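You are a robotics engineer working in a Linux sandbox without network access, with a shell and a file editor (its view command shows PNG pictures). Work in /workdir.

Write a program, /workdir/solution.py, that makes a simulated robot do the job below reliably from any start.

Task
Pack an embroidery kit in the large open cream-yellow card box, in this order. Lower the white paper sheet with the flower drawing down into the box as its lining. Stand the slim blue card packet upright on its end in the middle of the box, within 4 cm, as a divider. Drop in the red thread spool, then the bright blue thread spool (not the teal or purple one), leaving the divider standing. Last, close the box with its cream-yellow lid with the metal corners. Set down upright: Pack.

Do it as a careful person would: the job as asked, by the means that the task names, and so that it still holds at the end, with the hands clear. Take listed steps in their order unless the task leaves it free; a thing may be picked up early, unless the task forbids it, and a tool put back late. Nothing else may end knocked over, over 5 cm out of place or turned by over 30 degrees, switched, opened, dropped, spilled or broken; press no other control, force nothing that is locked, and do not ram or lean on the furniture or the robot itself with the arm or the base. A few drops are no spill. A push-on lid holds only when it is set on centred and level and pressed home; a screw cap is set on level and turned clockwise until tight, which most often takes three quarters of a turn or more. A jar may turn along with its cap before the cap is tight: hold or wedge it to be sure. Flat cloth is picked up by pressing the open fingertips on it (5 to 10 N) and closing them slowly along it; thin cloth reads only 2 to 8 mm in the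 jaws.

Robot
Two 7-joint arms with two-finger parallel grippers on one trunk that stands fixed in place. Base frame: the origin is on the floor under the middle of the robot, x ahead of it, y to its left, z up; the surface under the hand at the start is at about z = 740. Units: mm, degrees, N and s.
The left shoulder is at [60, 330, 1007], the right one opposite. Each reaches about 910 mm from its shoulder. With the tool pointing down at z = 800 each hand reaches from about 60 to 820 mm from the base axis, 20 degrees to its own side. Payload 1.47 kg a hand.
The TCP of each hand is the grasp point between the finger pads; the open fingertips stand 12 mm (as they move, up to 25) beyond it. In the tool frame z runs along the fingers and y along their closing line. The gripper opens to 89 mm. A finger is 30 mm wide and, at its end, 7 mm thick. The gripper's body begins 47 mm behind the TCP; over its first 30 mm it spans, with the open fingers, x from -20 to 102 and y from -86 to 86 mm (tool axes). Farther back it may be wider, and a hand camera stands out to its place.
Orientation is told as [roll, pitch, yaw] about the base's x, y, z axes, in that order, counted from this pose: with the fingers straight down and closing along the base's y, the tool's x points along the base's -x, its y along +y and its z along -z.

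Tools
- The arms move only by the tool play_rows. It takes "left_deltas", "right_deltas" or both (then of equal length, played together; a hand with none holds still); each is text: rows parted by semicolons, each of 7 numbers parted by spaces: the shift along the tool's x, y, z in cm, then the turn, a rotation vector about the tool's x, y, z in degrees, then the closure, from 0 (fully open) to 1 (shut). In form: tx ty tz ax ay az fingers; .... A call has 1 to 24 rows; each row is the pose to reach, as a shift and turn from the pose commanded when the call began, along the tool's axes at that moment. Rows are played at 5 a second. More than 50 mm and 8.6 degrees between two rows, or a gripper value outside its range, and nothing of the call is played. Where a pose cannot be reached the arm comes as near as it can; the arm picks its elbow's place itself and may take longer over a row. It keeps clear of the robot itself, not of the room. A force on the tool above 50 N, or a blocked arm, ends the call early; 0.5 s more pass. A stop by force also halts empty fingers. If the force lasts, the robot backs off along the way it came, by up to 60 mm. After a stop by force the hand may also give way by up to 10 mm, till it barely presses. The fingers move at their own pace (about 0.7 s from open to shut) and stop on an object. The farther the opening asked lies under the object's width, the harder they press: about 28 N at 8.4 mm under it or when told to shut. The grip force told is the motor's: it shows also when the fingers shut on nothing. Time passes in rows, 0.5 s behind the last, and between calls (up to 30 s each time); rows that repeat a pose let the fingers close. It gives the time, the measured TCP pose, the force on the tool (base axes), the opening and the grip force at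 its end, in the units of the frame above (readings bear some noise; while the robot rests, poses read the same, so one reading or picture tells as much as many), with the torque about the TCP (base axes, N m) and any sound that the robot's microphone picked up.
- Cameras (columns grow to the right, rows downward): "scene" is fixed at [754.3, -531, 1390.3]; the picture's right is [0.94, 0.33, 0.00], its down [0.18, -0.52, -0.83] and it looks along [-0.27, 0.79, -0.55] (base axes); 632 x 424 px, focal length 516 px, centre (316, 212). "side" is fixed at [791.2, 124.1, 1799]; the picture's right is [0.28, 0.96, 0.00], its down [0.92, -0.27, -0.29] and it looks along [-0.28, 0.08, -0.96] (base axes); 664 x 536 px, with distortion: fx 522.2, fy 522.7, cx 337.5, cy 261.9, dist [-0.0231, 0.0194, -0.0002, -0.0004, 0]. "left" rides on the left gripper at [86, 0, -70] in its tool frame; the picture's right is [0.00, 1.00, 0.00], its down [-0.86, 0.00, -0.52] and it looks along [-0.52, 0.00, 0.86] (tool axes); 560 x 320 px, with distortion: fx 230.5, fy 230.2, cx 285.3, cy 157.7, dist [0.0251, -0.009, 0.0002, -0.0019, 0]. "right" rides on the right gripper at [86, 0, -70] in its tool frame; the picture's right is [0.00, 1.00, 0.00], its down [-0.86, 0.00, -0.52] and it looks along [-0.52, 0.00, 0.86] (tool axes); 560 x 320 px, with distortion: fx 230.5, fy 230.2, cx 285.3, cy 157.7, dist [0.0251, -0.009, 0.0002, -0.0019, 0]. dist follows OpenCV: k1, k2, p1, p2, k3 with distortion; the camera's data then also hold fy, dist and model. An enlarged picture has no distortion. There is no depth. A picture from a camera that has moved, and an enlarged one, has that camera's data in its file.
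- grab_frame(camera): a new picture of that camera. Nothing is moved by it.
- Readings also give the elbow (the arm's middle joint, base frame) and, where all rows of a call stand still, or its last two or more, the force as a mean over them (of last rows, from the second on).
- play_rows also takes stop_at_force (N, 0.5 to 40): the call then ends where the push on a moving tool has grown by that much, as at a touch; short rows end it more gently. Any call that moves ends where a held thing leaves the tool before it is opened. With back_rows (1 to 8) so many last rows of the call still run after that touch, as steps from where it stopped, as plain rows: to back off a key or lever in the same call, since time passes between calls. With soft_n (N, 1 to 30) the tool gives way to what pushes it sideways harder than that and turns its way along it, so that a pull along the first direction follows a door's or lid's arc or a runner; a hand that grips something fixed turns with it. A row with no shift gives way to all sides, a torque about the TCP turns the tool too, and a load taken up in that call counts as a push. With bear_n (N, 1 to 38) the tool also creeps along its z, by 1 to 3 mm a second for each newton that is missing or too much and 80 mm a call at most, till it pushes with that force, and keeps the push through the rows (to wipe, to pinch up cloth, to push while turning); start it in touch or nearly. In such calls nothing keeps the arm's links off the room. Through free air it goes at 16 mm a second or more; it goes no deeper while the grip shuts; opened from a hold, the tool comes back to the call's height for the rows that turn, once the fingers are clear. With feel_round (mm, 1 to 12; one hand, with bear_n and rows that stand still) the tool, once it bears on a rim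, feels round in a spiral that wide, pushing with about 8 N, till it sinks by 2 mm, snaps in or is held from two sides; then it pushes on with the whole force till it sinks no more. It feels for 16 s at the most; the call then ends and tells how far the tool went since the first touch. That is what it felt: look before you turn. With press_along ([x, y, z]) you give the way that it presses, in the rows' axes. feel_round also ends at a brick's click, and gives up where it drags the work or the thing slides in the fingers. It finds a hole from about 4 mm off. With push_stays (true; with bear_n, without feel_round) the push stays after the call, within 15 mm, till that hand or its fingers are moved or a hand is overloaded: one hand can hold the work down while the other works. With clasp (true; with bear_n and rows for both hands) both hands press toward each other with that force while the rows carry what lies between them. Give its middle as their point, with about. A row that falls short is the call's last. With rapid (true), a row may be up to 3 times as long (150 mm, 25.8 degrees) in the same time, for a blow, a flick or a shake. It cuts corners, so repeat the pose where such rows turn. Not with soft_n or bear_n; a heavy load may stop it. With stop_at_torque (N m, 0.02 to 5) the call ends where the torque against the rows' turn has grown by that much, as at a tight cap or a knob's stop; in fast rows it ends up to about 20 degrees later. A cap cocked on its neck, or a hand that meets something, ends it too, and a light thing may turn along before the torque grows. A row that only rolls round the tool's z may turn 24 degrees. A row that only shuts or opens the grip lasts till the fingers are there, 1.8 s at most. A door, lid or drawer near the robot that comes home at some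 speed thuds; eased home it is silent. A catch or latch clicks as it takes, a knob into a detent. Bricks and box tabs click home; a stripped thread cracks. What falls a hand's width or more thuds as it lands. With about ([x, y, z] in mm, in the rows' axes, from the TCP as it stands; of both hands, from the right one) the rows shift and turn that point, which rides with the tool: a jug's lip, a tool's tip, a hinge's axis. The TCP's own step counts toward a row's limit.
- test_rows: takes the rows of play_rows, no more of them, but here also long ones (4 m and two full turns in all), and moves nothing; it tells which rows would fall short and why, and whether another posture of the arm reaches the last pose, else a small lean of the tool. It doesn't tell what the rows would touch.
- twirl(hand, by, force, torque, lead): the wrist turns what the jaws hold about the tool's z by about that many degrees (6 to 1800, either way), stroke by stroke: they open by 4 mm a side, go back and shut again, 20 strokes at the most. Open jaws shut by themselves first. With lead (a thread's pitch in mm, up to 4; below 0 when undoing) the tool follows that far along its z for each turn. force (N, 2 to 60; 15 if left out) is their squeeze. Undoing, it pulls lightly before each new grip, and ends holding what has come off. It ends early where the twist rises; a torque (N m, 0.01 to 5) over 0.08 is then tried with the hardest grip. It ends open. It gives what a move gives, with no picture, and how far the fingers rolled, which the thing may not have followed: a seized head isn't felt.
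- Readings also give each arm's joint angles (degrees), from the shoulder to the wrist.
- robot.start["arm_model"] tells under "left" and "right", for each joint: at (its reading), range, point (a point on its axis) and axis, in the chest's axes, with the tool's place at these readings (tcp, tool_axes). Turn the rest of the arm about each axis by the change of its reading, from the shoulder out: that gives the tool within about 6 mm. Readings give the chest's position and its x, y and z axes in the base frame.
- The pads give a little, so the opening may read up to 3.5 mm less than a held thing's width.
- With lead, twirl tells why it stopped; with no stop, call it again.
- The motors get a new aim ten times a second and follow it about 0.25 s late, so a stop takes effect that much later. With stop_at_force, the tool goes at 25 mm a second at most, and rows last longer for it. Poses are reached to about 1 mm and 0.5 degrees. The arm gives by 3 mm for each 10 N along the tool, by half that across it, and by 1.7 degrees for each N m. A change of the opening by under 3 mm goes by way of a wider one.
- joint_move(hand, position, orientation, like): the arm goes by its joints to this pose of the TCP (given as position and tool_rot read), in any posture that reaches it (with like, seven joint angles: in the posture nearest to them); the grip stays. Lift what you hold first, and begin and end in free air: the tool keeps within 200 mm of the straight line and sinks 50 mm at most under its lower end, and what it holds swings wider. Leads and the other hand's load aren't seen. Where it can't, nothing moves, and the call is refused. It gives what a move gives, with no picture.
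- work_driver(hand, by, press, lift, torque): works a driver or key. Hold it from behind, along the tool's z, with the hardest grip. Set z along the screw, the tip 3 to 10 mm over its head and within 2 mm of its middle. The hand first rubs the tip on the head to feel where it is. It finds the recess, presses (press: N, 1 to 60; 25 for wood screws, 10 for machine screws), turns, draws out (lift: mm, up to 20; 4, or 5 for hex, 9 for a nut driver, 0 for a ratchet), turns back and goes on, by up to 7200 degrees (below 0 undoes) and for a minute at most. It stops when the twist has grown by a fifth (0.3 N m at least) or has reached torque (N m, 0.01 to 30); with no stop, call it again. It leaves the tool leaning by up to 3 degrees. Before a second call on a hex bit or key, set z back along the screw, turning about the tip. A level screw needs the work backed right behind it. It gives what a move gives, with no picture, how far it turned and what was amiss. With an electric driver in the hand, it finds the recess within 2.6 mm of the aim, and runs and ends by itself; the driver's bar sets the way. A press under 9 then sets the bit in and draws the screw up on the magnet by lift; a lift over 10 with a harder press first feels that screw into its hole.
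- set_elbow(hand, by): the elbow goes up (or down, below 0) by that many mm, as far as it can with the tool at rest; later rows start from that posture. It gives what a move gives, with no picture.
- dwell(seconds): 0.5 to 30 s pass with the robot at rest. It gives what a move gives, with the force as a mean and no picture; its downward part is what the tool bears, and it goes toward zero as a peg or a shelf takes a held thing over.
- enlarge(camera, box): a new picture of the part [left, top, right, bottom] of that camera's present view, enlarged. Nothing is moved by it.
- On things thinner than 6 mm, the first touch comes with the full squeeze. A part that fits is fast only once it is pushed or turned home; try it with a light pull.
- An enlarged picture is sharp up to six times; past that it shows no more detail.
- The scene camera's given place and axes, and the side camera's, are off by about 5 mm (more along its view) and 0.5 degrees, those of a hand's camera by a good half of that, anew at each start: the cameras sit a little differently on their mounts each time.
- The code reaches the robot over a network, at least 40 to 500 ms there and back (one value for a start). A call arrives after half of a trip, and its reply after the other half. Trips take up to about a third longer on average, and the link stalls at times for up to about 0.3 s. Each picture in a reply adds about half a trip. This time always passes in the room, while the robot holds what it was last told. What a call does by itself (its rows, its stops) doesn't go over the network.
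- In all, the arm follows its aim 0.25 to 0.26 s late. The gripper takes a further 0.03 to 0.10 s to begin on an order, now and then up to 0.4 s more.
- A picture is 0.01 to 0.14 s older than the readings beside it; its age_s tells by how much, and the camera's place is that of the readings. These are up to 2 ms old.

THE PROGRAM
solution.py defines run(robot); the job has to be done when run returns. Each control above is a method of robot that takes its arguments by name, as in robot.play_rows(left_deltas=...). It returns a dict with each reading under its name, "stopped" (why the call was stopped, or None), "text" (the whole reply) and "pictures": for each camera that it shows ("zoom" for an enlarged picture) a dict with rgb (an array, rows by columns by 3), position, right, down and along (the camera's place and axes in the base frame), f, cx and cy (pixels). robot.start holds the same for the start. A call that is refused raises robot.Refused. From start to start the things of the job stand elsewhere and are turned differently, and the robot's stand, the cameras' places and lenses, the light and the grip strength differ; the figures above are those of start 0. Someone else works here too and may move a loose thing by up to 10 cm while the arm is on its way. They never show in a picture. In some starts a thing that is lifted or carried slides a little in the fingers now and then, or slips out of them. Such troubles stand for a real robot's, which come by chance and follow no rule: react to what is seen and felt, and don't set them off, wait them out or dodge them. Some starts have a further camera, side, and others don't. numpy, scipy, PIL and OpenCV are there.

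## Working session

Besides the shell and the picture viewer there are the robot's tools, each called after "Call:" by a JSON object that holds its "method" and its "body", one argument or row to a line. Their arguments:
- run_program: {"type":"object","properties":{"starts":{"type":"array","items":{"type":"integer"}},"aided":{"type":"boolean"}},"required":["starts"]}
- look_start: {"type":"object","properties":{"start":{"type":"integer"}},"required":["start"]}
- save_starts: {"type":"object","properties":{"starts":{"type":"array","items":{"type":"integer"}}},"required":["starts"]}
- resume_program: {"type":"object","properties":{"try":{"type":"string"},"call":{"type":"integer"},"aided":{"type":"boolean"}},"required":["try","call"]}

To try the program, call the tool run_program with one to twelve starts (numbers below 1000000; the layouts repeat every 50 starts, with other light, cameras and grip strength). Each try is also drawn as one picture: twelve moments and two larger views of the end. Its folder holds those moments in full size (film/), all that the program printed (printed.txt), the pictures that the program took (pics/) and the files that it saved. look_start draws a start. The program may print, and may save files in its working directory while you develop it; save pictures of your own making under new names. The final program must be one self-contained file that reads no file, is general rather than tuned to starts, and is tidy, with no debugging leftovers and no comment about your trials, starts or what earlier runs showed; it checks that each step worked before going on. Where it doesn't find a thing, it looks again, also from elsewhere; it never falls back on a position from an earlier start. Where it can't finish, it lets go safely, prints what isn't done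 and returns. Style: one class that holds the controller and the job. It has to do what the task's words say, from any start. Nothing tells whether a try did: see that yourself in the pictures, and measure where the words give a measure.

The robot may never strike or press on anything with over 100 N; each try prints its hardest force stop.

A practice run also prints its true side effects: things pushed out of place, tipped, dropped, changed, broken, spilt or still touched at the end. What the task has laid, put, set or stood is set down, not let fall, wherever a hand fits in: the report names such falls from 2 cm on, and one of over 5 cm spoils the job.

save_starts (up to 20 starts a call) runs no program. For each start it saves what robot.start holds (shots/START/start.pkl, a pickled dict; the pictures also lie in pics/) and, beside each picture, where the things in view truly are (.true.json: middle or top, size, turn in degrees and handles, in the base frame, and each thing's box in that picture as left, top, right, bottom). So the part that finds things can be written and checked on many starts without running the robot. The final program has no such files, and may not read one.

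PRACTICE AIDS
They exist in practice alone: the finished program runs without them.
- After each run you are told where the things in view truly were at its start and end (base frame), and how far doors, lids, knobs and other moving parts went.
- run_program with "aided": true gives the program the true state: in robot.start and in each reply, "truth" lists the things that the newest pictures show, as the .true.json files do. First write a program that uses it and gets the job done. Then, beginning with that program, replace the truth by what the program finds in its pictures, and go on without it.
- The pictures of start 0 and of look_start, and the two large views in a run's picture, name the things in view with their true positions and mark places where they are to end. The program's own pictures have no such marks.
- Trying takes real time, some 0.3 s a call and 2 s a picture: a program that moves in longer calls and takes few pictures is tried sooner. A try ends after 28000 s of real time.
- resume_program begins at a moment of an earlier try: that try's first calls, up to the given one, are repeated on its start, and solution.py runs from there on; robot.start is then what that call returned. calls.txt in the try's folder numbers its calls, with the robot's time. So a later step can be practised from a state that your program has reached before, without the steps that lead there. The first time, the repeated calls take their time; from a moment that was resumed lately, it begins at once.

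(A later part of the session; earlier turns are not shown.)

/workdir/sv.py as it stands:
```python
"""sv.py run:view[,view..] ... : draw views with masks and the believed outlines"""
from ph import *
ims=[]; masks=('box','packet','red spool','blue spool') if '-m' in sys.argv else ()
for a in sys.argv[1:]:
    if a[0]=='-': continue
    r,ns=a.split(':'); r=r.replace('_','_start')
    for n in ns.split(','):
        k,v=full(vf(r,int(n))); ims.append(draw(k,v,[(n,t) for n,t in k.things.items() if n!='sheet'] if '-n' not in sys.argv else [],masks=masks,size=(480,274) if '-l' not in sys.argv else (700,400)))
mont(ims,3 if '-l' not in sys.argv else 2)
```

```bash
cd /workdir && sed -n '/plan pinch/,/plan grasp/p' runs/035_start26/log.txt | cut -c1-200; grep -A8 DROPPED runs/035_start34/log.txt | cut -c1-170;  grep -A8 DROPPED runs/035_start37/log.txt | cut -c1-170; N=$(grep -A3 DROPPED runs/035_start37/log.txt | grep -o 'see box \[[0-9]*' | head -1 | tr -dc 0-9); M=$(grep -A3 DROPPED runs/035_start34/log.txt | grep -o 'see box \[[0-9]*' | head -1| tr -dc 0-9); python sv.py -n 035_26:6,7,8 035_34:$M 035_37:$N,$((N+4)),$((N+5)),$((N+7)),$((N+8))
```

```text
  36.0 #12  plan pinch the sheet [479.7 249.  753. ] head 4 lean 0 gap 89.0 cost 0.0 room 35.86 cpu 0.0
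  43.1 #16 see sheet [5] [479.1 249.2 740. ] 4 m 0.7 s 1.0 err [-0.9 -0.6  0.  -0.3] cpu 1.89
  55.5 #20   stop stopped in row 4 (left hand): the force on the tool changed by as much [479.  247.8 753.3] [0.  0.6 0.5] open 88.7
  56.6 #21    TRUE sheet [481.  249.8 740. ] 3.54 tilt 4.0
  59.4 #22    TRUE sheet [482.  250.2 740. ] 3.54 tilt 31.0
  62.3 #23    TRUE sheet [480.  245.5 778. ] 4.4 tilt 73.0
  64.7 #24    TRUE sheet [479.8 246.2 926. ] 4.65 tilt 73.0
  64.7 #25 pinch 56 True
  64.7 #25  plan lower the sheet into the box [731.5 169.  759.4] head 0 lean 7 gap None cost 0.51 room 20.5 cpu 0.01
  69.8 #26    TRUE sheet [741.2 166.8 933. ] 0.81 tilt 72.0
  69.8 #27 see box [7] [741.2 168.3 802. ] 0 m 0.65 s 0.49 err [ 1.2 -1.7  0.  -0.3] cpu 0.1
  71.5 #28    TRUE sheet [738.  166.8 896. ] 0.81 tilt 73.0
  77.0 #29    TRUE sheet [737.5 167.2 775. ] 0.27 tilt 72.0
  79.0 #30    TRUE sheet [738.  166.2 748. ] 0.27 tilt 70.0
  82.3 #31    TRUE sheet [709.2 187.5 744. ] 41.8 tilt 54.0
  82.3 #31    TRUE box [735. 180. 802.] 0.0 tilt 0
  82.3 #31   stop stopped in row 13 (left hand): the force on the tool passed its limit  [728.3 164.7 769.1] [-0.3 -0.3  0.8] open 64.9
  90.5 #33    TRUE sheet [709.2 189.2 759. ] 39.87 tilt 63.0
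  93.2 #34    TRUE sheet [711.2 184.2 957. ] 39.87 tilt 63.0
  94.8 #35    TRUE sheet [ 672.   192.8 1077. ] 48.68 tilt 73.0
  94.8 #36 see box [8] [736.  178.3 802. ] 0 m 0.61 s 0.82 err [ 1.  -1.7  0.  -0. ] cpu 0.06
  94.8 #36 lined True
  94.8 #36 DONE ['sheet'] [-19  23  45  76 -21  68  16]
  94.8 #36  plan grasp the packet [415.3 545.4 833. ] head -66 lean 5 gap 56.0 cost 0.18 room 99.0 cpu 0.0
 118.3 #47 DROPPED
 124.5 #52 see box [10] [667.7 188.  802. ] 4 m 0.83 s 1.0 err [ 1.7  2.   0.  -0.1] cpu 0.08
 124.5 #52 see packet [10] [644.2 176.9 799. ] 30 m 0.75 s 1.0 err [-18.8  -8.1  33.   79. ] cpu 2.97
 124.5 #52 DONE ['packet', 'sheet'] [-9  1 22 98 -1 60  0]
 115.3 #47 DROPPED
 122.6 #52 see box [10] [655.3 190.1 802. ] 166 m 0.77 s 0.97 err [0.3 1.1 0.  0.3] cpu 0.08
 122.6 #52 MISS packet [10]
 129.1 #55 MISS packet [11]
 134.5 #59 MISS packet [12]
 141.5 #63 MISS packet [13]
 146.0 #67 MISS packet [14]
 149.2 #70 MISS packet [15]
 153.7 #74 MISS packet [16]
```

View /workdir/m.png

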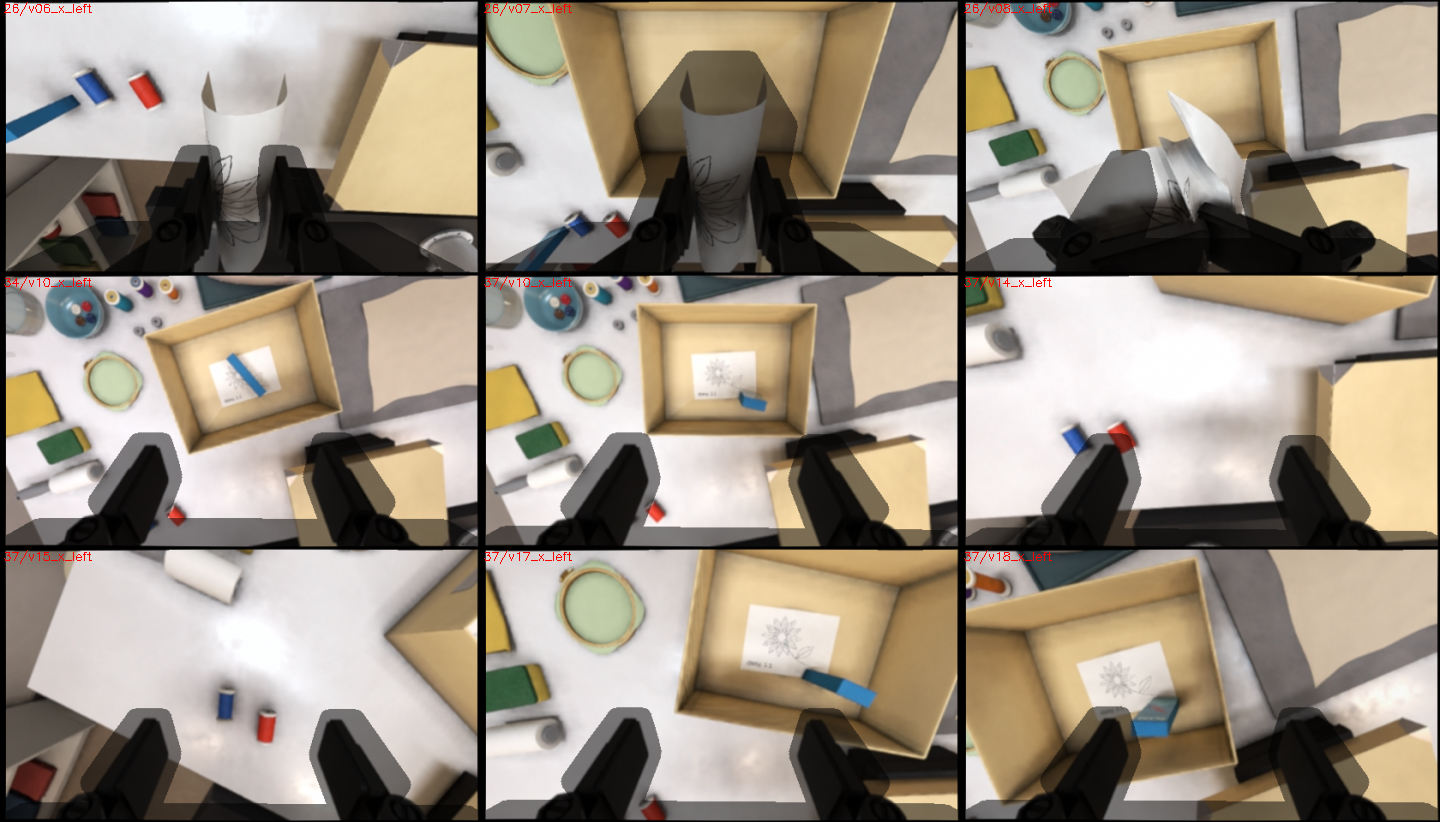

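```bash
cd /workdir; wc -l src/*.py; cat src/00_head.py src/10_arm.py
```

```text
  103 src/00_head.py
  205 src/10_arm.py
  227 src/15_vision.py
   83 src/20_eye.py
  262 src/30_job.py
  173 src/40_lid.py
   64 src/50_run.py
 1117 total
"""Packs an embroidery kit: lining sheet, divider, red spool, blue spool, lid.

Lengths are in mm, angles in degrees, forces in N, all in the base frame.
A pose is a position and a rotation matrix. The left hand places the contents;
both hands clasp the lid between them.
"""
from itertools import product
from types import SimpleNamespace as Record

import cv2
import numpy as np
from scipy.ndimage import map_coordinates
from scipy.optimize import least_squares, minimize
from scipy.spatial.transform import Rotation

UP = np.array([0.0, 0.0, 1.0])
DOWNWARD = np.diag([1.0, -1.0, -1.0])


def vec(*values):
    return np.array(values, float)


def unit(v):
    return v / max(np.linalg.norm(v), 1e-9)


def turned(rotation_vector):
    return Rotation.from_rotvec(rotation_vector, degrees=True).as_matrix()


def yawed(angle):
    c, s = np.cos(np.radians(angle)), np.sin(np.radians(angle))
    return np.array([[c, -s, 0.0], [s, c, 0.0], [0.0, 0.0, 1.0]])


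def azimuth(v):
    return np.degrees(np.arctan2(v[1], v[0]))


def wrapped(angle, period=360):
    return (angle + period / 2) % period - period / 2


def excess(value, limit, scale):
    """A cost that is zero up to the limit and grows with the square beyond it."""
    return (max(value - limit, 0.0) / scale) ** 2


class KitPacker:
    """The controller and the job."""

    HANDS = ("left", "right")
    TABLE = 740.0
    FLOOR = 744.0
    RIM = 864.0
    WALL = 3.0
    TRAVEL = 990.0
    OPEN = 89.0
    REACH = 628.0
    SQUEEZE = 22.0
    CLASP_GAP = 64.0
    LARGE = ("box", "lid")
    SPOOLS = ("red spool", "blue spool")
    CONTENTS = ("sheet", "packet") + SPOOLS
    SIZE = {
        "box": vec(230, 299, 124),
        "lid": vec(238, 307, 32),
        "sheet": vec(105, 148, 1),
        "packet": vec(44, 20, 110),
        "red spool": vec(56, 30, 30),
        "blue spool": vec(56, 30, 30),
    }
    # The space that a held thing may fill, along the tool's axes.
    BULK = {
        "sheet": ((-55, 55), (-22, 22), (-15, 95)),
        "packet": ((-50, 25), (-22, 22), (-15, 95)),
        "red spool": ((-30, 30), (-15, 15), (-8, 28)),
        "blue spool": ((-30, 30), (-15, 15), (-8, 28)),
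    }
    MOUNT_PLAY = vec(3, 3, 6, 0.3, 0.3, 0.3)
    THREAD = {"red spool": (22.5, 14.0), "blue spool": (21.5, 11.3)}
    # The least match of an outline (for the sheet, of its drawing) that counts as seeing the thing.
    CONVINCING = {"box": 0.48, "lid": 0.48, "sheet": 0.6, "packet": 0.67, "red spool": 0.67, "blue spool": 0.67}
    # Hue, its tolerance, and the least saturation.
    COLOUR = {"packet": (181, 31, 0.21), "red spool": (4, 10, 0.36), "blue spool": (223, 11, 0.25)}

    def __init__(self, robot):
        self.robot = robot
        self.state = dict(robot.start)
        self.gap = {hand: self.OPEN for hand in self.HANDS}
        chest = np.array(robot.start["chest position"], float)
        self.shoulder = {hand: chest + robot.start["arm_model"][hand]["point"][0] for hand in self.HANDS}
        self.white = {hand: (0, np.ones(3)) for hand in self.HANDS}
        self.mount = {hand: np.zeros(6) for hand in self.HANDS}
        self.tolerance = 4.0
        self.things = {}
        self.sightings = []
        self.spare_place = None
        self.carrying = None
        self.clasp = None
        self.done = set()

    # ------------------------------------------------------------------ the arms

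    def call(self, control, **arguments):
        reply = getattr(self.robot, control)(**arguments)
        self.state.update(reply)
        return reply

    def pose(self, hand):
        turn = Rotation.from_euler("xyz", self.state[hand + "_tool_rot"], degrees=True).as_matrix()
        return np.array(self.state[hand + "_position"], float), turn @ yawed(180) @ DOWNWARD

    def force(self, hand):
        return np.array(self.state[hand + "_ft_force"], float)

    @staticmethod
    def tool(heading, pitch=0.0):
        """Fingers down, the camera's side facing the heading, the fingers pitched toward that side."""
        return yawed(heading) @ DOWNWARD @ turned([0, pitch, 0])

    @staticmethod
    def lean_and_heading(R):
        """Splits a tool rotation into its lean from the vertical (a rotation vector) and its heading."""
        axis = np.cross(-UP, R[:, 2])
        lean = unit(axis) * np.degrees(np.arctan2(np.linalg.norm(axis), -R[2, 2]))
        return lean, azimuth(turned(-lean) @ R[:, 0])

    def posture(self, hand, p, R):
        """Shoulder-to-wrist distance, wrist roll and wrist bend at a pose, with the elbow up."""
        upper, fore, kink = 297.7, 351.2, np.radians(12.75)
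        z = R[:, 2]
        flange = p - 247 * z - self.shoulder[hand]
        forearm = unit(flange)
        for _ in range(4):
            offset = unit(forearm - (forearm @ z) * z)
            wrist = flange - 76 * offset
            distance = np.linalg.norm(wrist)
            line = wrist / distance
            dip = kink + np.arccos(np.clip((fore**2 + distance**2 - upper**2) / (2 * fore * distance), -1, 1))
            forearm = line * np.cos(dip) + unit(line[2] * line - UP) * np.sin(dip)
        return distance, azimuth(offset @ R), np.degrees(np.arccos(np.clip(forearm @ z, -1, 1)))

    def strain(self, hand, p, R):
        """A cost that grows as a pose nears the arm's limits."""
        distance, roll, bend = self.posture(hand, p, R)
        return (excess(distance, 600, 10) + excess(distance, 636, 1) + excess(-distance, -260, 15)
                + excess(abs(roll), 135, 10) + excess(abs(roll), 166, 1) + excess(-bend, -22, 5))

    def within_reach(self, hand, p, R):
        """The rotation, leaned away from the shoulder as far as it takes to reach the position."""
        axis = unit(np.cross(p - self.shoulder[hand], UP))
        for lean in range(45):
            leaned = turned(axis * lean) @ R
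            if self.posture(hand, p, leaned)[0] <= self.REACH:
                break
        return leaned

    def line(self, hand, p, R, gap, step):
        """Rows from the present pose to another one, turning the way that the wrist's range allows."""
        p0, R0 = self.pose(hand)
        lean0, heading0 = self.lean_and_heading(R0)
        lean, heading = self.lean_and_heading(R)
        turn = wrapped(heading - heading0)
        if abs(turn) > 5 or np.linalg.norm((p - p0)[:2]) > 50:
            roll = self.state[hand + "_joint angles"][6] * (1 if hand == "left" else -1)
            roll += turn - wrapped(azimuth(p - self.shoulder[hand]) - azimuth(p0 - self.shoulder[hand]))
            turn += 360 * round((self.posture(hand, p, R)[1] - roll) / 360)
        count = max(np.linalg.norm(p - p0) / step, np.hypot(turn, np.linalg.norm(lean - lean0)) / 7.5, 1)
        return [(p0 + (p - p0) * k, turned(lean0 + (lean - lean0) * k) @ self.tool(heading0 + turn * k), gap)
                for k in np.linspace(0, 1, int(np.ceil(count)) + 1)[1:]]

    def play(self, rows, pivot=None, **options):
        """Plays (position, rotation, opening) rows for each hand given; tells why the call stopped.

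        With a pivot, the positions are those of that point, which rides with both hands.
        """
        if pivot is not None:
            p, R = self.pose("right")
            options["about"] = [float(value) for value in (pivot - p) @ R]
        for hand, poses in rows.items():
            p0, R0 = self.pose(hand)
            p0 = p0 if pivot is None else pivot
            options[hand + "_deltas"] = ";".join(
                " ".join("%.4f" % value for value in (
                    *((p - p0) @ R0 / 10), *Rotation.from_matrix(R0.T @ R).as_rotvec(degrees=True),
                    1 - gap / self.OPEN))
                for p, R, gap in poses)
            self.gap[hand] = poses[-1][2]
        return self.call("play_rows", **options)["stopped"]

    def move(self, goals, gap=None, step=40.0, **options):
        """Moves the hands straight to their (position, rotation) goals; tells why they stopped short."""
        for _ in range(6):
            rows = {hand: self.line(hand, p, R, self.gap[hand] if gap is None else gap, step)
                    for hand, (p, R) in goals.items()}
            count = max(map(len, rows.values()))
            stopped = self.play({hand: (poses + poses[-1:] * count)[:min(count, 24)]
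                                 for hand, poses in rows.items()}, **options)
            if stopped:
                return stopped
            if count <= 24 and all(np.linalg.norm(self.pose(hand)[0] - goals[hand][0]) < 6 for hand in goals):
                return None
        raise RuntimeError("an arm cannot reach where it has to go")

    def go(self, p, R=None, hand="left", **options):
        return self.move({hand: (p, self.pose(hand)[1] if R is None else R)}, **options)

    def grip(self, gap, rows=1, hand="left"):
        """Brings the fingers to an opening in so many rows, with the hand at rest."""
        p, R = self.pose(hand)
        self.play({hand: [(p, R, g) for g in np.linspace(self.gap[hand], gap, rows + 1)[1:]] + [(p, R, gap)]})

    def rise(self, height, hand="left", **options):
        p, R = self.pose(hand)
        if p[2] < height - 5:
            p[2] = height
            return self.go(p, self.within_reach(hand, p, R), hand, **options)
        return None

    def travel(self, p, R, hand="left", **options):
        """Goes up, across and down to a pose, leaning the tool where the arm is too short otherwise."""
        here = self.pose(hand)[0]
        stopped = None
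        if np.linalg.norm((p - here)[:2]) > 30 or (self.pose(hand)[1].T @ R).trace() < 2.8:
            stopped = self.rise(self.TRAVEL, hand, **options)
            if p[2] < self.TRAVEL and not stopped:
                above = vec(p[0], p[1], self.TRAVEL)
                stopped = self.go(above, self.within_reach(hand, above, R), hand, **options)
        return stopped or self.go(p, self.within_reach(hand, p, R), hand, **options)

    def park(self, hand):
        side = 1 if hand == "left" else -1
        self.travel(vec(430, 440 * side, 1120), self.tool(15 * side, 15), hand, gap=self.OPEN)

    # ------------------------------------------------------------------ room for the hand

    @staticmethod
    def fingertip(gap):
        """How far the fingertips stand beyond the TCP at an opening."""
        return np.interp(gap, [20, 36, 45, 54, 62, 70, 80, 89], [25, 24.4, 23.5, 22.3, 20.8, 18.8, 15.8, 12.2])

    def depth(self, R, gap):
        """How far the lowest edge of the fingertips lies below the TCP."""
        return -R[2, 2] * self.fingertip(gap) + 15 * abs(R[2, 0])

    def hand_blocks(self, gap):
        """The gripper, its camera and the wrist as blocks of points in the tool frame, the fingers first."""
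        tip, knuckle = self.fingertip(gap), gap / 2 + 14
        elbow, low = np.interp(gap, [0, 45, 89], [54, 73, 87]), np.interp(gap, [0, 45, 89], [-32, -40, -50])
        blocks = [(-15, 15, gap / 2, knuckle, -25, tip), (-15, 15, knuckle, (knuckle + elbow) / 2, low, low + 15),
                  (-15, 15, elbow - 1, elbow, low - 40, low), (-38, 38, 0, 53, -150, -47), (-57, -33, 0, 17, -123, -83),
                  (76, 110, 0, 14, -98, -63), (38, 80, 0, 8, -120, -88)]
        return [vec(1, side, 1) * list(product(*(np.linspace(a, b, 2 + int((b - a) / spacing))
                                                 for a, b, spacing in zip(block[::2], block[1::2], (14, 14, 30)))))
                for block in blocks for side in (1, -1)]

    def hand_points(self, gap):
        return np.vstack(self.hand_blocks(gap))

    def corners(self, name, thing):
        return thing.p + np.array(list(product((-0.5, 0.5), repeat=3))) * self.SIZE[name] @ thing.R.T

    def extent(self, name, direction):
        return np.abs(direction @ self.things[name].R) @ self.SIZE[name]

    def prisms(self, without=(), hollow=False):
        """The known things as upright prisms (middle, turn, half sizes, top); the box solid or as walls."""
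        prisms = []
        for name, thing in self.things.items():
            if name in without or name == "sheet":
                continue
            turn = yawed(thing.yaw)
            half = np.abs(turn.T @ thing.R) @ self.SIZE[name] / 2
            if name == "box" and hollow:
                for axis, sign in product((0, 1), (-1, 1)):
                    middle = thing.p + turn[:, axis] * sign * (half[axis] - self.WALL + 200)
                    prisms.append((middle, turn, vec(200, 200), self.RIM))
            else:
                prisms.append((thing.p, turn, half[:2] + (vec(12, 0) if name == "lid" else 0), thing.p[2] + half[2]))
        return prisms

    @staticmethod
    def clearance(points, prisms):
        """The least distance from points to prisms; below zero where they overlap."""
        least = 99.0
        for middle, turn, half, top in prisms:
            beyond = np.column_stack([np.abs((points - middle) @ turn[:, :2]) - half, points[:, 2] - top])
            distance = np.linalg.norm(np.maximum(beyond, 0), axis=1) + np.minimum(beyond.max(axis=1), 0)
            least = min(least, distance.min())
        return least

    def choose(self, options, prisms, what):
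        """The cheapest of some left-hand poses, counting their own cost, strain and the room for their points."""
        best, least = None, 150.0
        for option in sorted(options, key=lambda option: option.cost):
            if option.cost >= least:
                break
            cost = option.cost + self.strain("left", option.p, option.R)
            if cost < least:
                room = self.clearance(option.p + option.points @ option.R.T, prisms)
                cost += excess(-room, -16, 3) + excess(-room, -6, 0.6)
                if cost < least:
                    best, least = Record(**{**vars(option), "cost": cost, "room": room}), cost
        if best is None:
            raise RuntimeError("the hand has no room to " + what)
        return best
```

```bash
cd /workdir; cat src/15_vision.py src/20_eye.py
```

```text
    # ------------------------------------------------------------------ pictures

    def view(self, camera, picture):
        """A picture freed of distortion and colour cast, with its camera and the pixels that the hand leaves free."""
        lens = np.array([[picture["f"], 0, picture["cx"]], [0, picture.get("fy", picture["f"]), picture["cy"]], [0, 0, 1]])
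        rgb = np.asarray(picture["rgb"], np.float32)
        image = cv2.undistort(np.dstack([rgb, np.ones_like(rgb[..., 0])]), lens, vec(*picture.get("dist", [0] * 5)))
        low, high = rgb.min(axis=2), rgb.max(axis=2)
        neutral = rgb[(low > 130) & (high < 250) & (low > 0.83 * high)]
        if len(neutral) > self.white[camera][0]:
            self.white[camera] = (len(neutral), np.median(neutral / neutral.mean(axis=1, keepdims=True), axis=0))
        view = Record(camera=camera, lens=lens, origin=vec(*picture["position"]), layers={},
                      axes=np.column_stack([picture["right"], picture["down"], picture["along"]]),
                      rgb=image[..., :3], free=(image[..., 3] > 0.99).astype(np.uint8))
        p, R = self.pose(camera)
        blocks = self.hand_blocks(self.state[camera + "_opening"])
        load = [np.array(list(product(*self.BULK[self.carrying])))] if self.carrying else []
        for points in blocks[:2] + [np.vstack(blocks[2:6])] + load:
            cover = cv2.convexHull(np.clip(self.project(view, p + points @ R.T), -3000, 3000).astype(np.int32))
            cv2.fillConvexPoly(view.free, cover, 0)
            cv2.polylines(view.free, [cover], True, 0, int(lens[0, 0] / 12))
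        return view

    def camera_pose(self, view):
        """The camera's place and axes, corrected by what is known about its mount."""
        mount = self.mount[view.camera]
        return view.origin + view.axes @ mount[:3], view.axes @ turned(mount[3:])

    def project(self, view, points):
        origin, axes = self.camera_pose(view)
        local = (points - origin) @ axes
        return local[..., :2] / np.maximum(local[..., 2:], 1.0) * view.lens.diagonal()[:2] + view.lens[:2, 2]

    def unproject(self, view, pixel, height):
        origin, axes = self.camera_pose(view)
        ray = axes @ np.linalg.solve(view.lens, vec(*pixel, 1))
        return origin + ray * (height - origin[2]) / min(ray[2], -0.05)

    @staticmethod
    def sample(layer, pixels):
        return map_coordinates(layer, [pixels[..., 1], pixels[..., 0]], output=float, order=1)

    def colour(self, view, name):
        """Where a picture has a thing's colour (for the sheet, its ink), from 0 to 1."""
        rgb = cv2.GaussianBlur(view.rgb, (0, 0), 0.6)
        rgb = np.where(rgb.max(axis=2, keepdims=True) > 252, rgb, rgb / self.white[view.camera][1]).astype(np.float32)
        hue, saturation, value = cv2.split(cv2.cvtColor(rgb, cv2.COLOR_RGB2HSV))
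        if name in self.COLOUR:
            middle, spread, palest = self.COLOUR[name]
            return (np.abs(wrapped(hue - middle)) < spread) & (saturation > palest) & (value > 25)
        if name == "sheet":
            grey, patch = rgb.mean(axis=2), np.ones((7, 7), np.uint8)
            paper = cv2.morphologyEx(grey, cv2.MORPH_CLOSE, patch)
            blank = (paper > 100) & (saturation < 0.2) & (cv2.morphologyEx(paper, cv2.MORPH_GRADIENT, patch) < 25)
            return np.clip((paper - grey - 4) / 8, 0, 1) * cv2.erode(blank.astype(np.uint8), patch)
        red, green, blue = cv2.split(rgb)
        return (green - blue - 0.7 * (red - green) > 0.09 * green) & (red > green - 4) & (saturation < 0.68) & (value > 70)

    def layer(self, view, name, blur=0.0):
        """A thing's colour in the free part of a picture, blurred."""
        if (name, blur) not in view.layers:
            free = view.free.astype(np.float32)
            view.layers[name, blur] = (self.colour(view, name) * free).astype(np.float32) if not blur else (
                cv2.GaussianBlur(self.layer(view, name), (0, 0), blur) / np.maximum(cv2.GaussianBlur(free, (0, 0), blur), 0.05))
        return view.layers[name, blur]

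    # ------------------------------------------------------------------ things in pictures

    def rim(self, name, thing, eye):
        """The corners of the outline of a thing's coloured part as seen from above, in its own frame."""
        if name in self.SPOOLS:
            end, radius = self.THREAD[name]
            angles = np.radians(azimuth(((eye - thing.p) @ thing.R)[1:]) + np.linspace(-86, 86, 9))
            arc = np.column_stack([0 * angles + end, radius * np.cos(angles), radius * np.sin(angles)])
            return np.vstack([arc, arc[::-1] * vec(-1, 1, 1)])
        corners = self.corners(name, thing)
        flat = (corners - eye)[:, :2] / np.minimum((corners - eye)[:, 2:], -1.0)
        return (corners[cv2.convexHull(flat.astype(np.float32), returnPoints=False).ravel()] - thing.p) @ thing.R

    def rests(self, name):
        """The ways in which a thing can rest: the height of its middle and its rotation."""
        if name == "lid":
            return [(self.TABLE + height, np.eye(3)) for height in (95, 111, 16)]
        turns = {"box": [(0, 0, 0)], "packet": [(0, 0, 0), (90, 0, 0), (0, 90, 0)]}.get(name, [(0, 0, 0), (0, 90, 0)])
        return [(self.TABLE + np.abs(turned(turn)[2]) @ self.SIZE[name] / 2, turned(turn)) for turn in turns]

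    def outline(self, view, name, thing):
        """The visible points of a thing's outline in its own frame, and what part of the whole outline they are."""
        ring = self.rim(name, thing, view.origin)
        ring = np.vstack([ring, ring[:1]])
        way = np.append(0, np.cumsum(np.linalg.norm(np.diff(ring, axis=0), axis=1)))
        steps = np.linspace(0, way[-1], 120, endpoint=False)
        points = np.column_stack([np.interp(steps, way, column) for column in ring.T])
        if name == "box":
            points = points[points[:, 2] > self.SIZE[name][2] / 2 - 1]
        if name == "lid":
            points = points[np.any(np.abs(points[:, :2]) < self.SIZE[name][:2] / 2 - 35, axis=1)]
        pixels = self.project(view, thing.p + points @ thing.R.T)
        visible = (self.sample(view.free, pixels) > 0.99) & np.all((pixels > 3) & (pixels < vec(*view.free.shape[::-1]) - 4), axis=1)
        return points[visible], visible.sum() / len(steps)

    def misses(self, name, thing, outlines, blur):
        """How far the outlines are from the edge of the thing's colour: 0 on it, up to 1 in size away from it."""
        return np.concatenate([2 * self.sample(self.layer(view, name, blur), self.project(view, thing.p + points @ thing.R.T)) - 1
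                               for view, points in outlines])

    @staticmethod
    def shifted(thing, change):
        """A thing moved by x, y and yaw, and further by z and two tilts if they are given."""
        x, y, yaw, z, *tilt = np.pad(change, (0, 6 - len(change)))
        return Record(p=thing.p + vec(x, y, z), R=turned([*tilt, 0]) @ yawed(yaw) @ thing.R, yaw=thing.yaw + yaw)

    def fit(self, name, thing, views, blurs, freedom=3):
        """Moves a thing till its outline lies on the edges in the views; rates the match and how much of it shows."""
        for blur in blurs:
            outlines = [(view, self.outline(view, name, thing)[0]) for view in views]
            thing = self.shifted(thing, least_squares(
                lambda change: np.append(self.misses(name, self.shifted(thing, change), outlines, blur), change / 50),
                np.zeros(freedom), x_scale=4.0, max_nfev=12, ftol=1e-3).x)
        points, shown = zip(*(self.outline(view, name, thing) for view in views))
        hits = 1 - np.abs(self.misses(name, thing, list(zip(views, points)), self.tolerance))
        sides = np.abs(np.vstack(points)[:, :2] / self.SIZE[name][:2]).argmax(axis=1)
        groups = [hits[sides == 0], hits[sides == 1]] if name in self.LARGE else [hits]
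        thing.match, thing.shown = min(group.sum() / max(len(group), 8) for group in groups), max(shown)
        return thing

    def calibrate(self, sightings):
        """Fits the cameras' mounts, together with the things seen, to (name, thing, views) sightings."""
        def unpack(values):
            self.mount = dict(zip(self.HANDS, values[:12].reshape(2, 6) * self.MOUNT_PLAY))
            return [self.shifted(thing, change) for (_, thing, _), change in zip(sightings, values[12:].reshape(-1, 3))]

        values = np.append([self.mount[hand] / self.MOUNT_PLAY for hand in self.HANDS], np.zeros(3 * len(sightings)))
        for blur in (4, 2.5, 1.5):
            outlines = [[(view, self.outline(view, name, thing)[0]) for view in views]
                        for (name, _, views), thing in zip(sightings, unpack(values))]
            values = least_squares(lambda values: np.concatenate([values[:12], values[12:] / 50] + [
                self.misses(name, thing, outline, blur) for (name, _, _), thing, outline in zip(sightings, unpack(values), outlines)]),
                values, ftol=1e-4, method="lm").x
        self.tolerance = 2.0
        return unpack(values)

    def drawings(self, view):
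        """Poses of the sheet, from matching the daisy with its leaf and caption to the ink in a view."""
        x, y = np.mgrid[-50:51:2.0, -72:73:2.0].reshape(2, -1)
        points, blossom = np.column_stack([x, y, 0 * x]), vec(9, 15, 0)
        drawing = np.interp(np.linalg.norm(points - blossom, axis=1), [5, 8, 22, 33], [0, 1, 0.8, 0])
        for start, end, width in (((-39.5, 26), (-39.5, 62), 5), ((-16, -21), (-3, -37), 6), ((-20, -14), (-34, -46), 2)):
            stroke = np.linspace(start, end, 15)
            drawing += np.exp(-(np.hypot(x - stroke[:, :1], y - stroke[:, 1:]).min(axis=0) / width) ** 4)

        def unlikeness(pose):
            pixels = self.project(view, vec(*pose[:2], self.TABLE + 1) + (points - blossom) @ yawed(pose[2]).T)
            free = self.sample(view.free, pixels)
            ink = self.sample(self.layer(view, "sheet", 1.2), pixels)
            ink, expected = ((values - values @ free / (free.sum() + 1)) * free for values in (ink, drawing))
            return -(ink @ expected) / (np.linalg.norm(ink) + 0.5) / np.linalg.norm(drawing - drawing.mean())

        found, density = [], self.layer(view, "sheet", 10) * view.free
        while len(found) < 3 and density.max() > 0.01:
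            peak = cv2.minMaxLoc(density)[3]
            cv2.circle(density, peak, 30, 0, -1)
            middle = vec(*self.unproject(view, peak, self.TABLE)[:2], 0)
            start = min((middle + offset for offset in product((-12, 0, 12), (-12, 0, 12), range(0, 360, 15))), key=unlikeness)
            best = minimize(unlikeness, start, method="Nelder-Mead", options=dict(
                initial_simplex=start + 6 * np.eye(4, 3), xatol=0.3, fatol=0.002))
            R = yawed(best.x[2])
            found.append(Record(p=vec(*best.x[:2], self.TABLE) - R @ blossom, R=R, yaw=best.x[2], match=-best.fun, shown=1.0))
        return found

    def rectangles(self, name, views):
        """The two places where a cream rectangle as large as the box or lid shows best at the height of the rim."""
        cell, half = 8.0, self.SIZE[name][:2, None, None] / 2
        grid = np.stack(np.mgrid[0:1100:cell, -650:950:cell, self.RIM - 6:self.RIM - 5], axis=-1)[:, :, 0]
        seen = plan = 0
        for view in views:
            pixels = self.project(view, grid)
            free = self.sample(view.free, pixels)
            seen, plan = seen + free, plan + free * (self.sample(self.layer(view, name, 1.5), pixels) - 0.5)
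        plan, yaws, scores = plan / np.maximum(seen, 1), np.arange(0, 180, 6), []
        for yaw in yaws:
            beyond = (np.abs(np.tensordot(yawed(-yaw)[:2, :2], np.mgrid[-27:28, -27:28] * cell, 1)) - half).max(axis=0)
            inside, around = beyond < 0, (beyond >= 0) & (beyond < 2 * cell)
            scores.append(cv2.filter2D(plan, -1, inside / inside.sum() - around / around.sum(), borderType=cv2.BORDER_CONSTANT))
        best, turn, found = np.max(scores, axis=0), yaws[np.argmax(scores, axis=0)], []
        for _ in range(2):
            at = np.unravel_index(best.argmax(), best.shape)
            found.append((grid[at][:2], float(turn[at])))
            best[np.linalg.norm(grid - grid[at], axis=2) < 150] = -1
        return found

    def blobs(self, name, view):
        """Poses of a small thing, fitted to each patch of its colour that is about as large as it."""
        layer = cv2.morphologyEx(self.layer(view, name), cv2.MORPH_CLOSE, np.ones((3, 3)))
        count, _, stats, middles = cv2.connectedComponentsWithStats(layer.astype(np.uint8))
        found = []
        for blob, (height, R) in product(range(1, count), self.rests(name)):
            p = self.unproject(view, middles[blob], height)
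            area = stats[blob, 4] * ((p - view.origin) @ view.axes[:, 2] / view.lens[0, 0]) ** 2
            if 150 < p[0] < 900 and abs(p[1]) < 780 and 300 < area < 4 * self.SIZE[name][0] * self.SIZE[name][2]:
                p += UP * (self.support(p) - self.TABLE)
                yaws = [0] if name in self.SPOOLS and abs(R[2, 0]) > 0.5 else range(0, 180, 30)
                blurs = (6, 3) if stats[blob, 4] > 700 else (3,)
                tries = [self.fit(name, Record(p=p, R=yawed(yaw) @ R, yaw=yaw), [view], blurs) for yaw in yaws]
                found.append(self.fit(name, max(tries, key=lambda thing: thing.match), [view], (2, 1.2)))
        return found

    def evenness(self, name, thing, views):
        """Near 1 for the lid's even top, much less for the shaded inside of the open box."""
        points = np.array(list(product(np.linspace(-0.47, 0.47, 21), np.linspace(-0.47, 0.47, 21), [0.5]))) * self.SIZE[name]
        ratios = []
        for view in views:
            pixels = self.project(view, thing.p + points @ thing.R.T)
            cream = pixels[self.sample(self.layer(view, name), pixels) > 0.99]
            if len(cream) > 40:
                blue = self.sample(view.rgb[..., 2], cream)
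                ratios.append(np.percentile(blue, 15) / np.percentile(blue, 85))
        return np.median(ratios) if ratios else np.nan

    def candidates(self, name, views):
        if name == "sheet":
            return [thing for view in views for thing in self.drawings(view)]
        if name in self.LARGE:
            return [self.fit(name, Record(p=vec(*middle, height), R=yawed(yaw + turn), yaw=yaw + turn), views, (10, 6, 3, 1.5))
                    for (middle, yaw), turn, (height, _) in product(self.rectangles(name, views), (0, 90), self.rests(name))]
        return [thing for view in views for thing in self.blobs(name, view)]

    def rating(self, name, thing, views, shown):
        """How well a pose explains the views, with unusual ways to rest rated lower; 0 if it is not convincing."""
        if thing.shown < shown or thing.match < self.CONVINCING[name]:
            return 0.0
        if name in self.LARGE and thing.shown > 0.4 and (self.evenness(name, thing, views) > 0.7) != (name == "lid"):
            return 0.0
        return thing.match + 0.3 * thing.shown - 0.17 * (thing.R[2, 2] < 0.5)

    def follow(self, name, views):
        """The rating and the pose that come of fitting a thing from its last pose; a part of its outline will do."""
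        thing = self.fit(name, self.things[name], views, (6, 3, 1.5))
        return self.rating(name, thing, views, 0.15 if name in self.LARGE else 0.55), thing

    def recognise(self, name, views):
        """Takes a thing's pose from some views; tells whether it was seen in them."""
        rated = [self.follow(name, views) if name in self.things and name != "sheet" else (0.0, None)]
        if name not in self.LARGE or not rated[0][0]:
            rated += [(self.rating(name, thing, views, 0.45 if name in self.LARGE else 0.8), thing)
                      for thing in self.candidates(name, views)]
        rating, thing = max(rated, key=lambda pair: pair[0])
        if rating:
            self.things[name] = thing
        return rating > 0

    # ------------------------------------------------------------------ looking

    def view_pose(self, hand, target, distance, slant=0.0, swivel=0.0):
        """A pose whose camera has the target a little above the middle of its picture."""
        heading = azimuth(target - self.shoulder[hand]) + swivel
        for pitch in np.arange(21 + slant, 70, 3):
            R = self.tool(heading, pitch)
            p = target - R @ (vec(86, 0, -70) + distance * vec(-0.358, 0, 0.934))
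            if self.posture(hand, p, R)[0] <= self.REACH:
                break
        return p, R

    def look(self, hand="left", enlarged=False):
        if enlarged:
            return self.view(hand, self.call("enlarge", camera=hand, box=[140, 30, 420, 190])["pictures"]["zoom"])
        return self.view(hand, self.call("grab_frame", camera=hand)["pictures"][hand])

    def look_at(self, target, distance, hand="left", slant=0.0, swivel=0.0, enlarged=False):
        self.travel(*self.view_pose(hand, target, distance, slant, swivel), hand)
        return self.look(hand, enlarged)

    def find(self, name):
        """Looks for a thing from above its last place, from around it and then all over the table; returns the view."""
        places = [(*self.things[name].p[:2], slant, swivel)
                  for slant, swivel in ((0, 0), (18, 55), (18, -55))] if name in self.things else []
        places += [(x, y, 0, 0) for x, ys in ((450, (300, 550)), (650, (550, 300, 50)), (450, (50, -200)),
                                              (330, (200, 500)), (760, (400, 150))) for y in ys]
        height, distance = (self.RIM, 350) if name in self.LARGE else (self.TABLE, 340)
        for x, y, slant, swivel in places:
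            view = self.look_at(vec(x, y, height), distance, "left", slant, swivel, enlarged=name == "sheet")
            if self.recognise(name, [view]):
                return view
        raise RuntimeError("the %s is not to be seen" % name)

    def survey(self):
        """Finds all the things, and calibrates the left camera on the box and the lid."""
        self.grip(0)
        views = [self.look_at(target, distance) for target, distance in (
            (vec(470, 440, 760), 470), (vec(680, 150, 800), 470), (vec(380, -20, 835), 420))]
        for name in self.LARGE:
            seen = views if self.recognise(name, views) else [self.find(name)]
            self.sightings.append((name, self.things[name], seen))
        self.things["box"], self.things["lid"] = self.calibrate(self.sightings)
        for name in self.CONTENTS:
            if not self.recognise(name, views) or name == "packet":
                self.find(name)
        self.spare_place = self.things["sheet"].p

    def displacement(self, name, pose):
        """How far a thing's ends are from where they would be in another pose."""
        thing = self.things[name]
        turn = np.radians(abs(wrapped(thing.yaw - pose.yaw, 180)))
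        return np.linalg.norm(thing.p - pose.p) + turn * np.max(self.SIZE[name][:2]) / 2

    def confirms(self, name, view):
        """Whether a view shows a thing where it is thought to be."""
        rating, pose = self.follow(name, [view])
        return rating > 0 and self.displacement(name, pose) < 20
```

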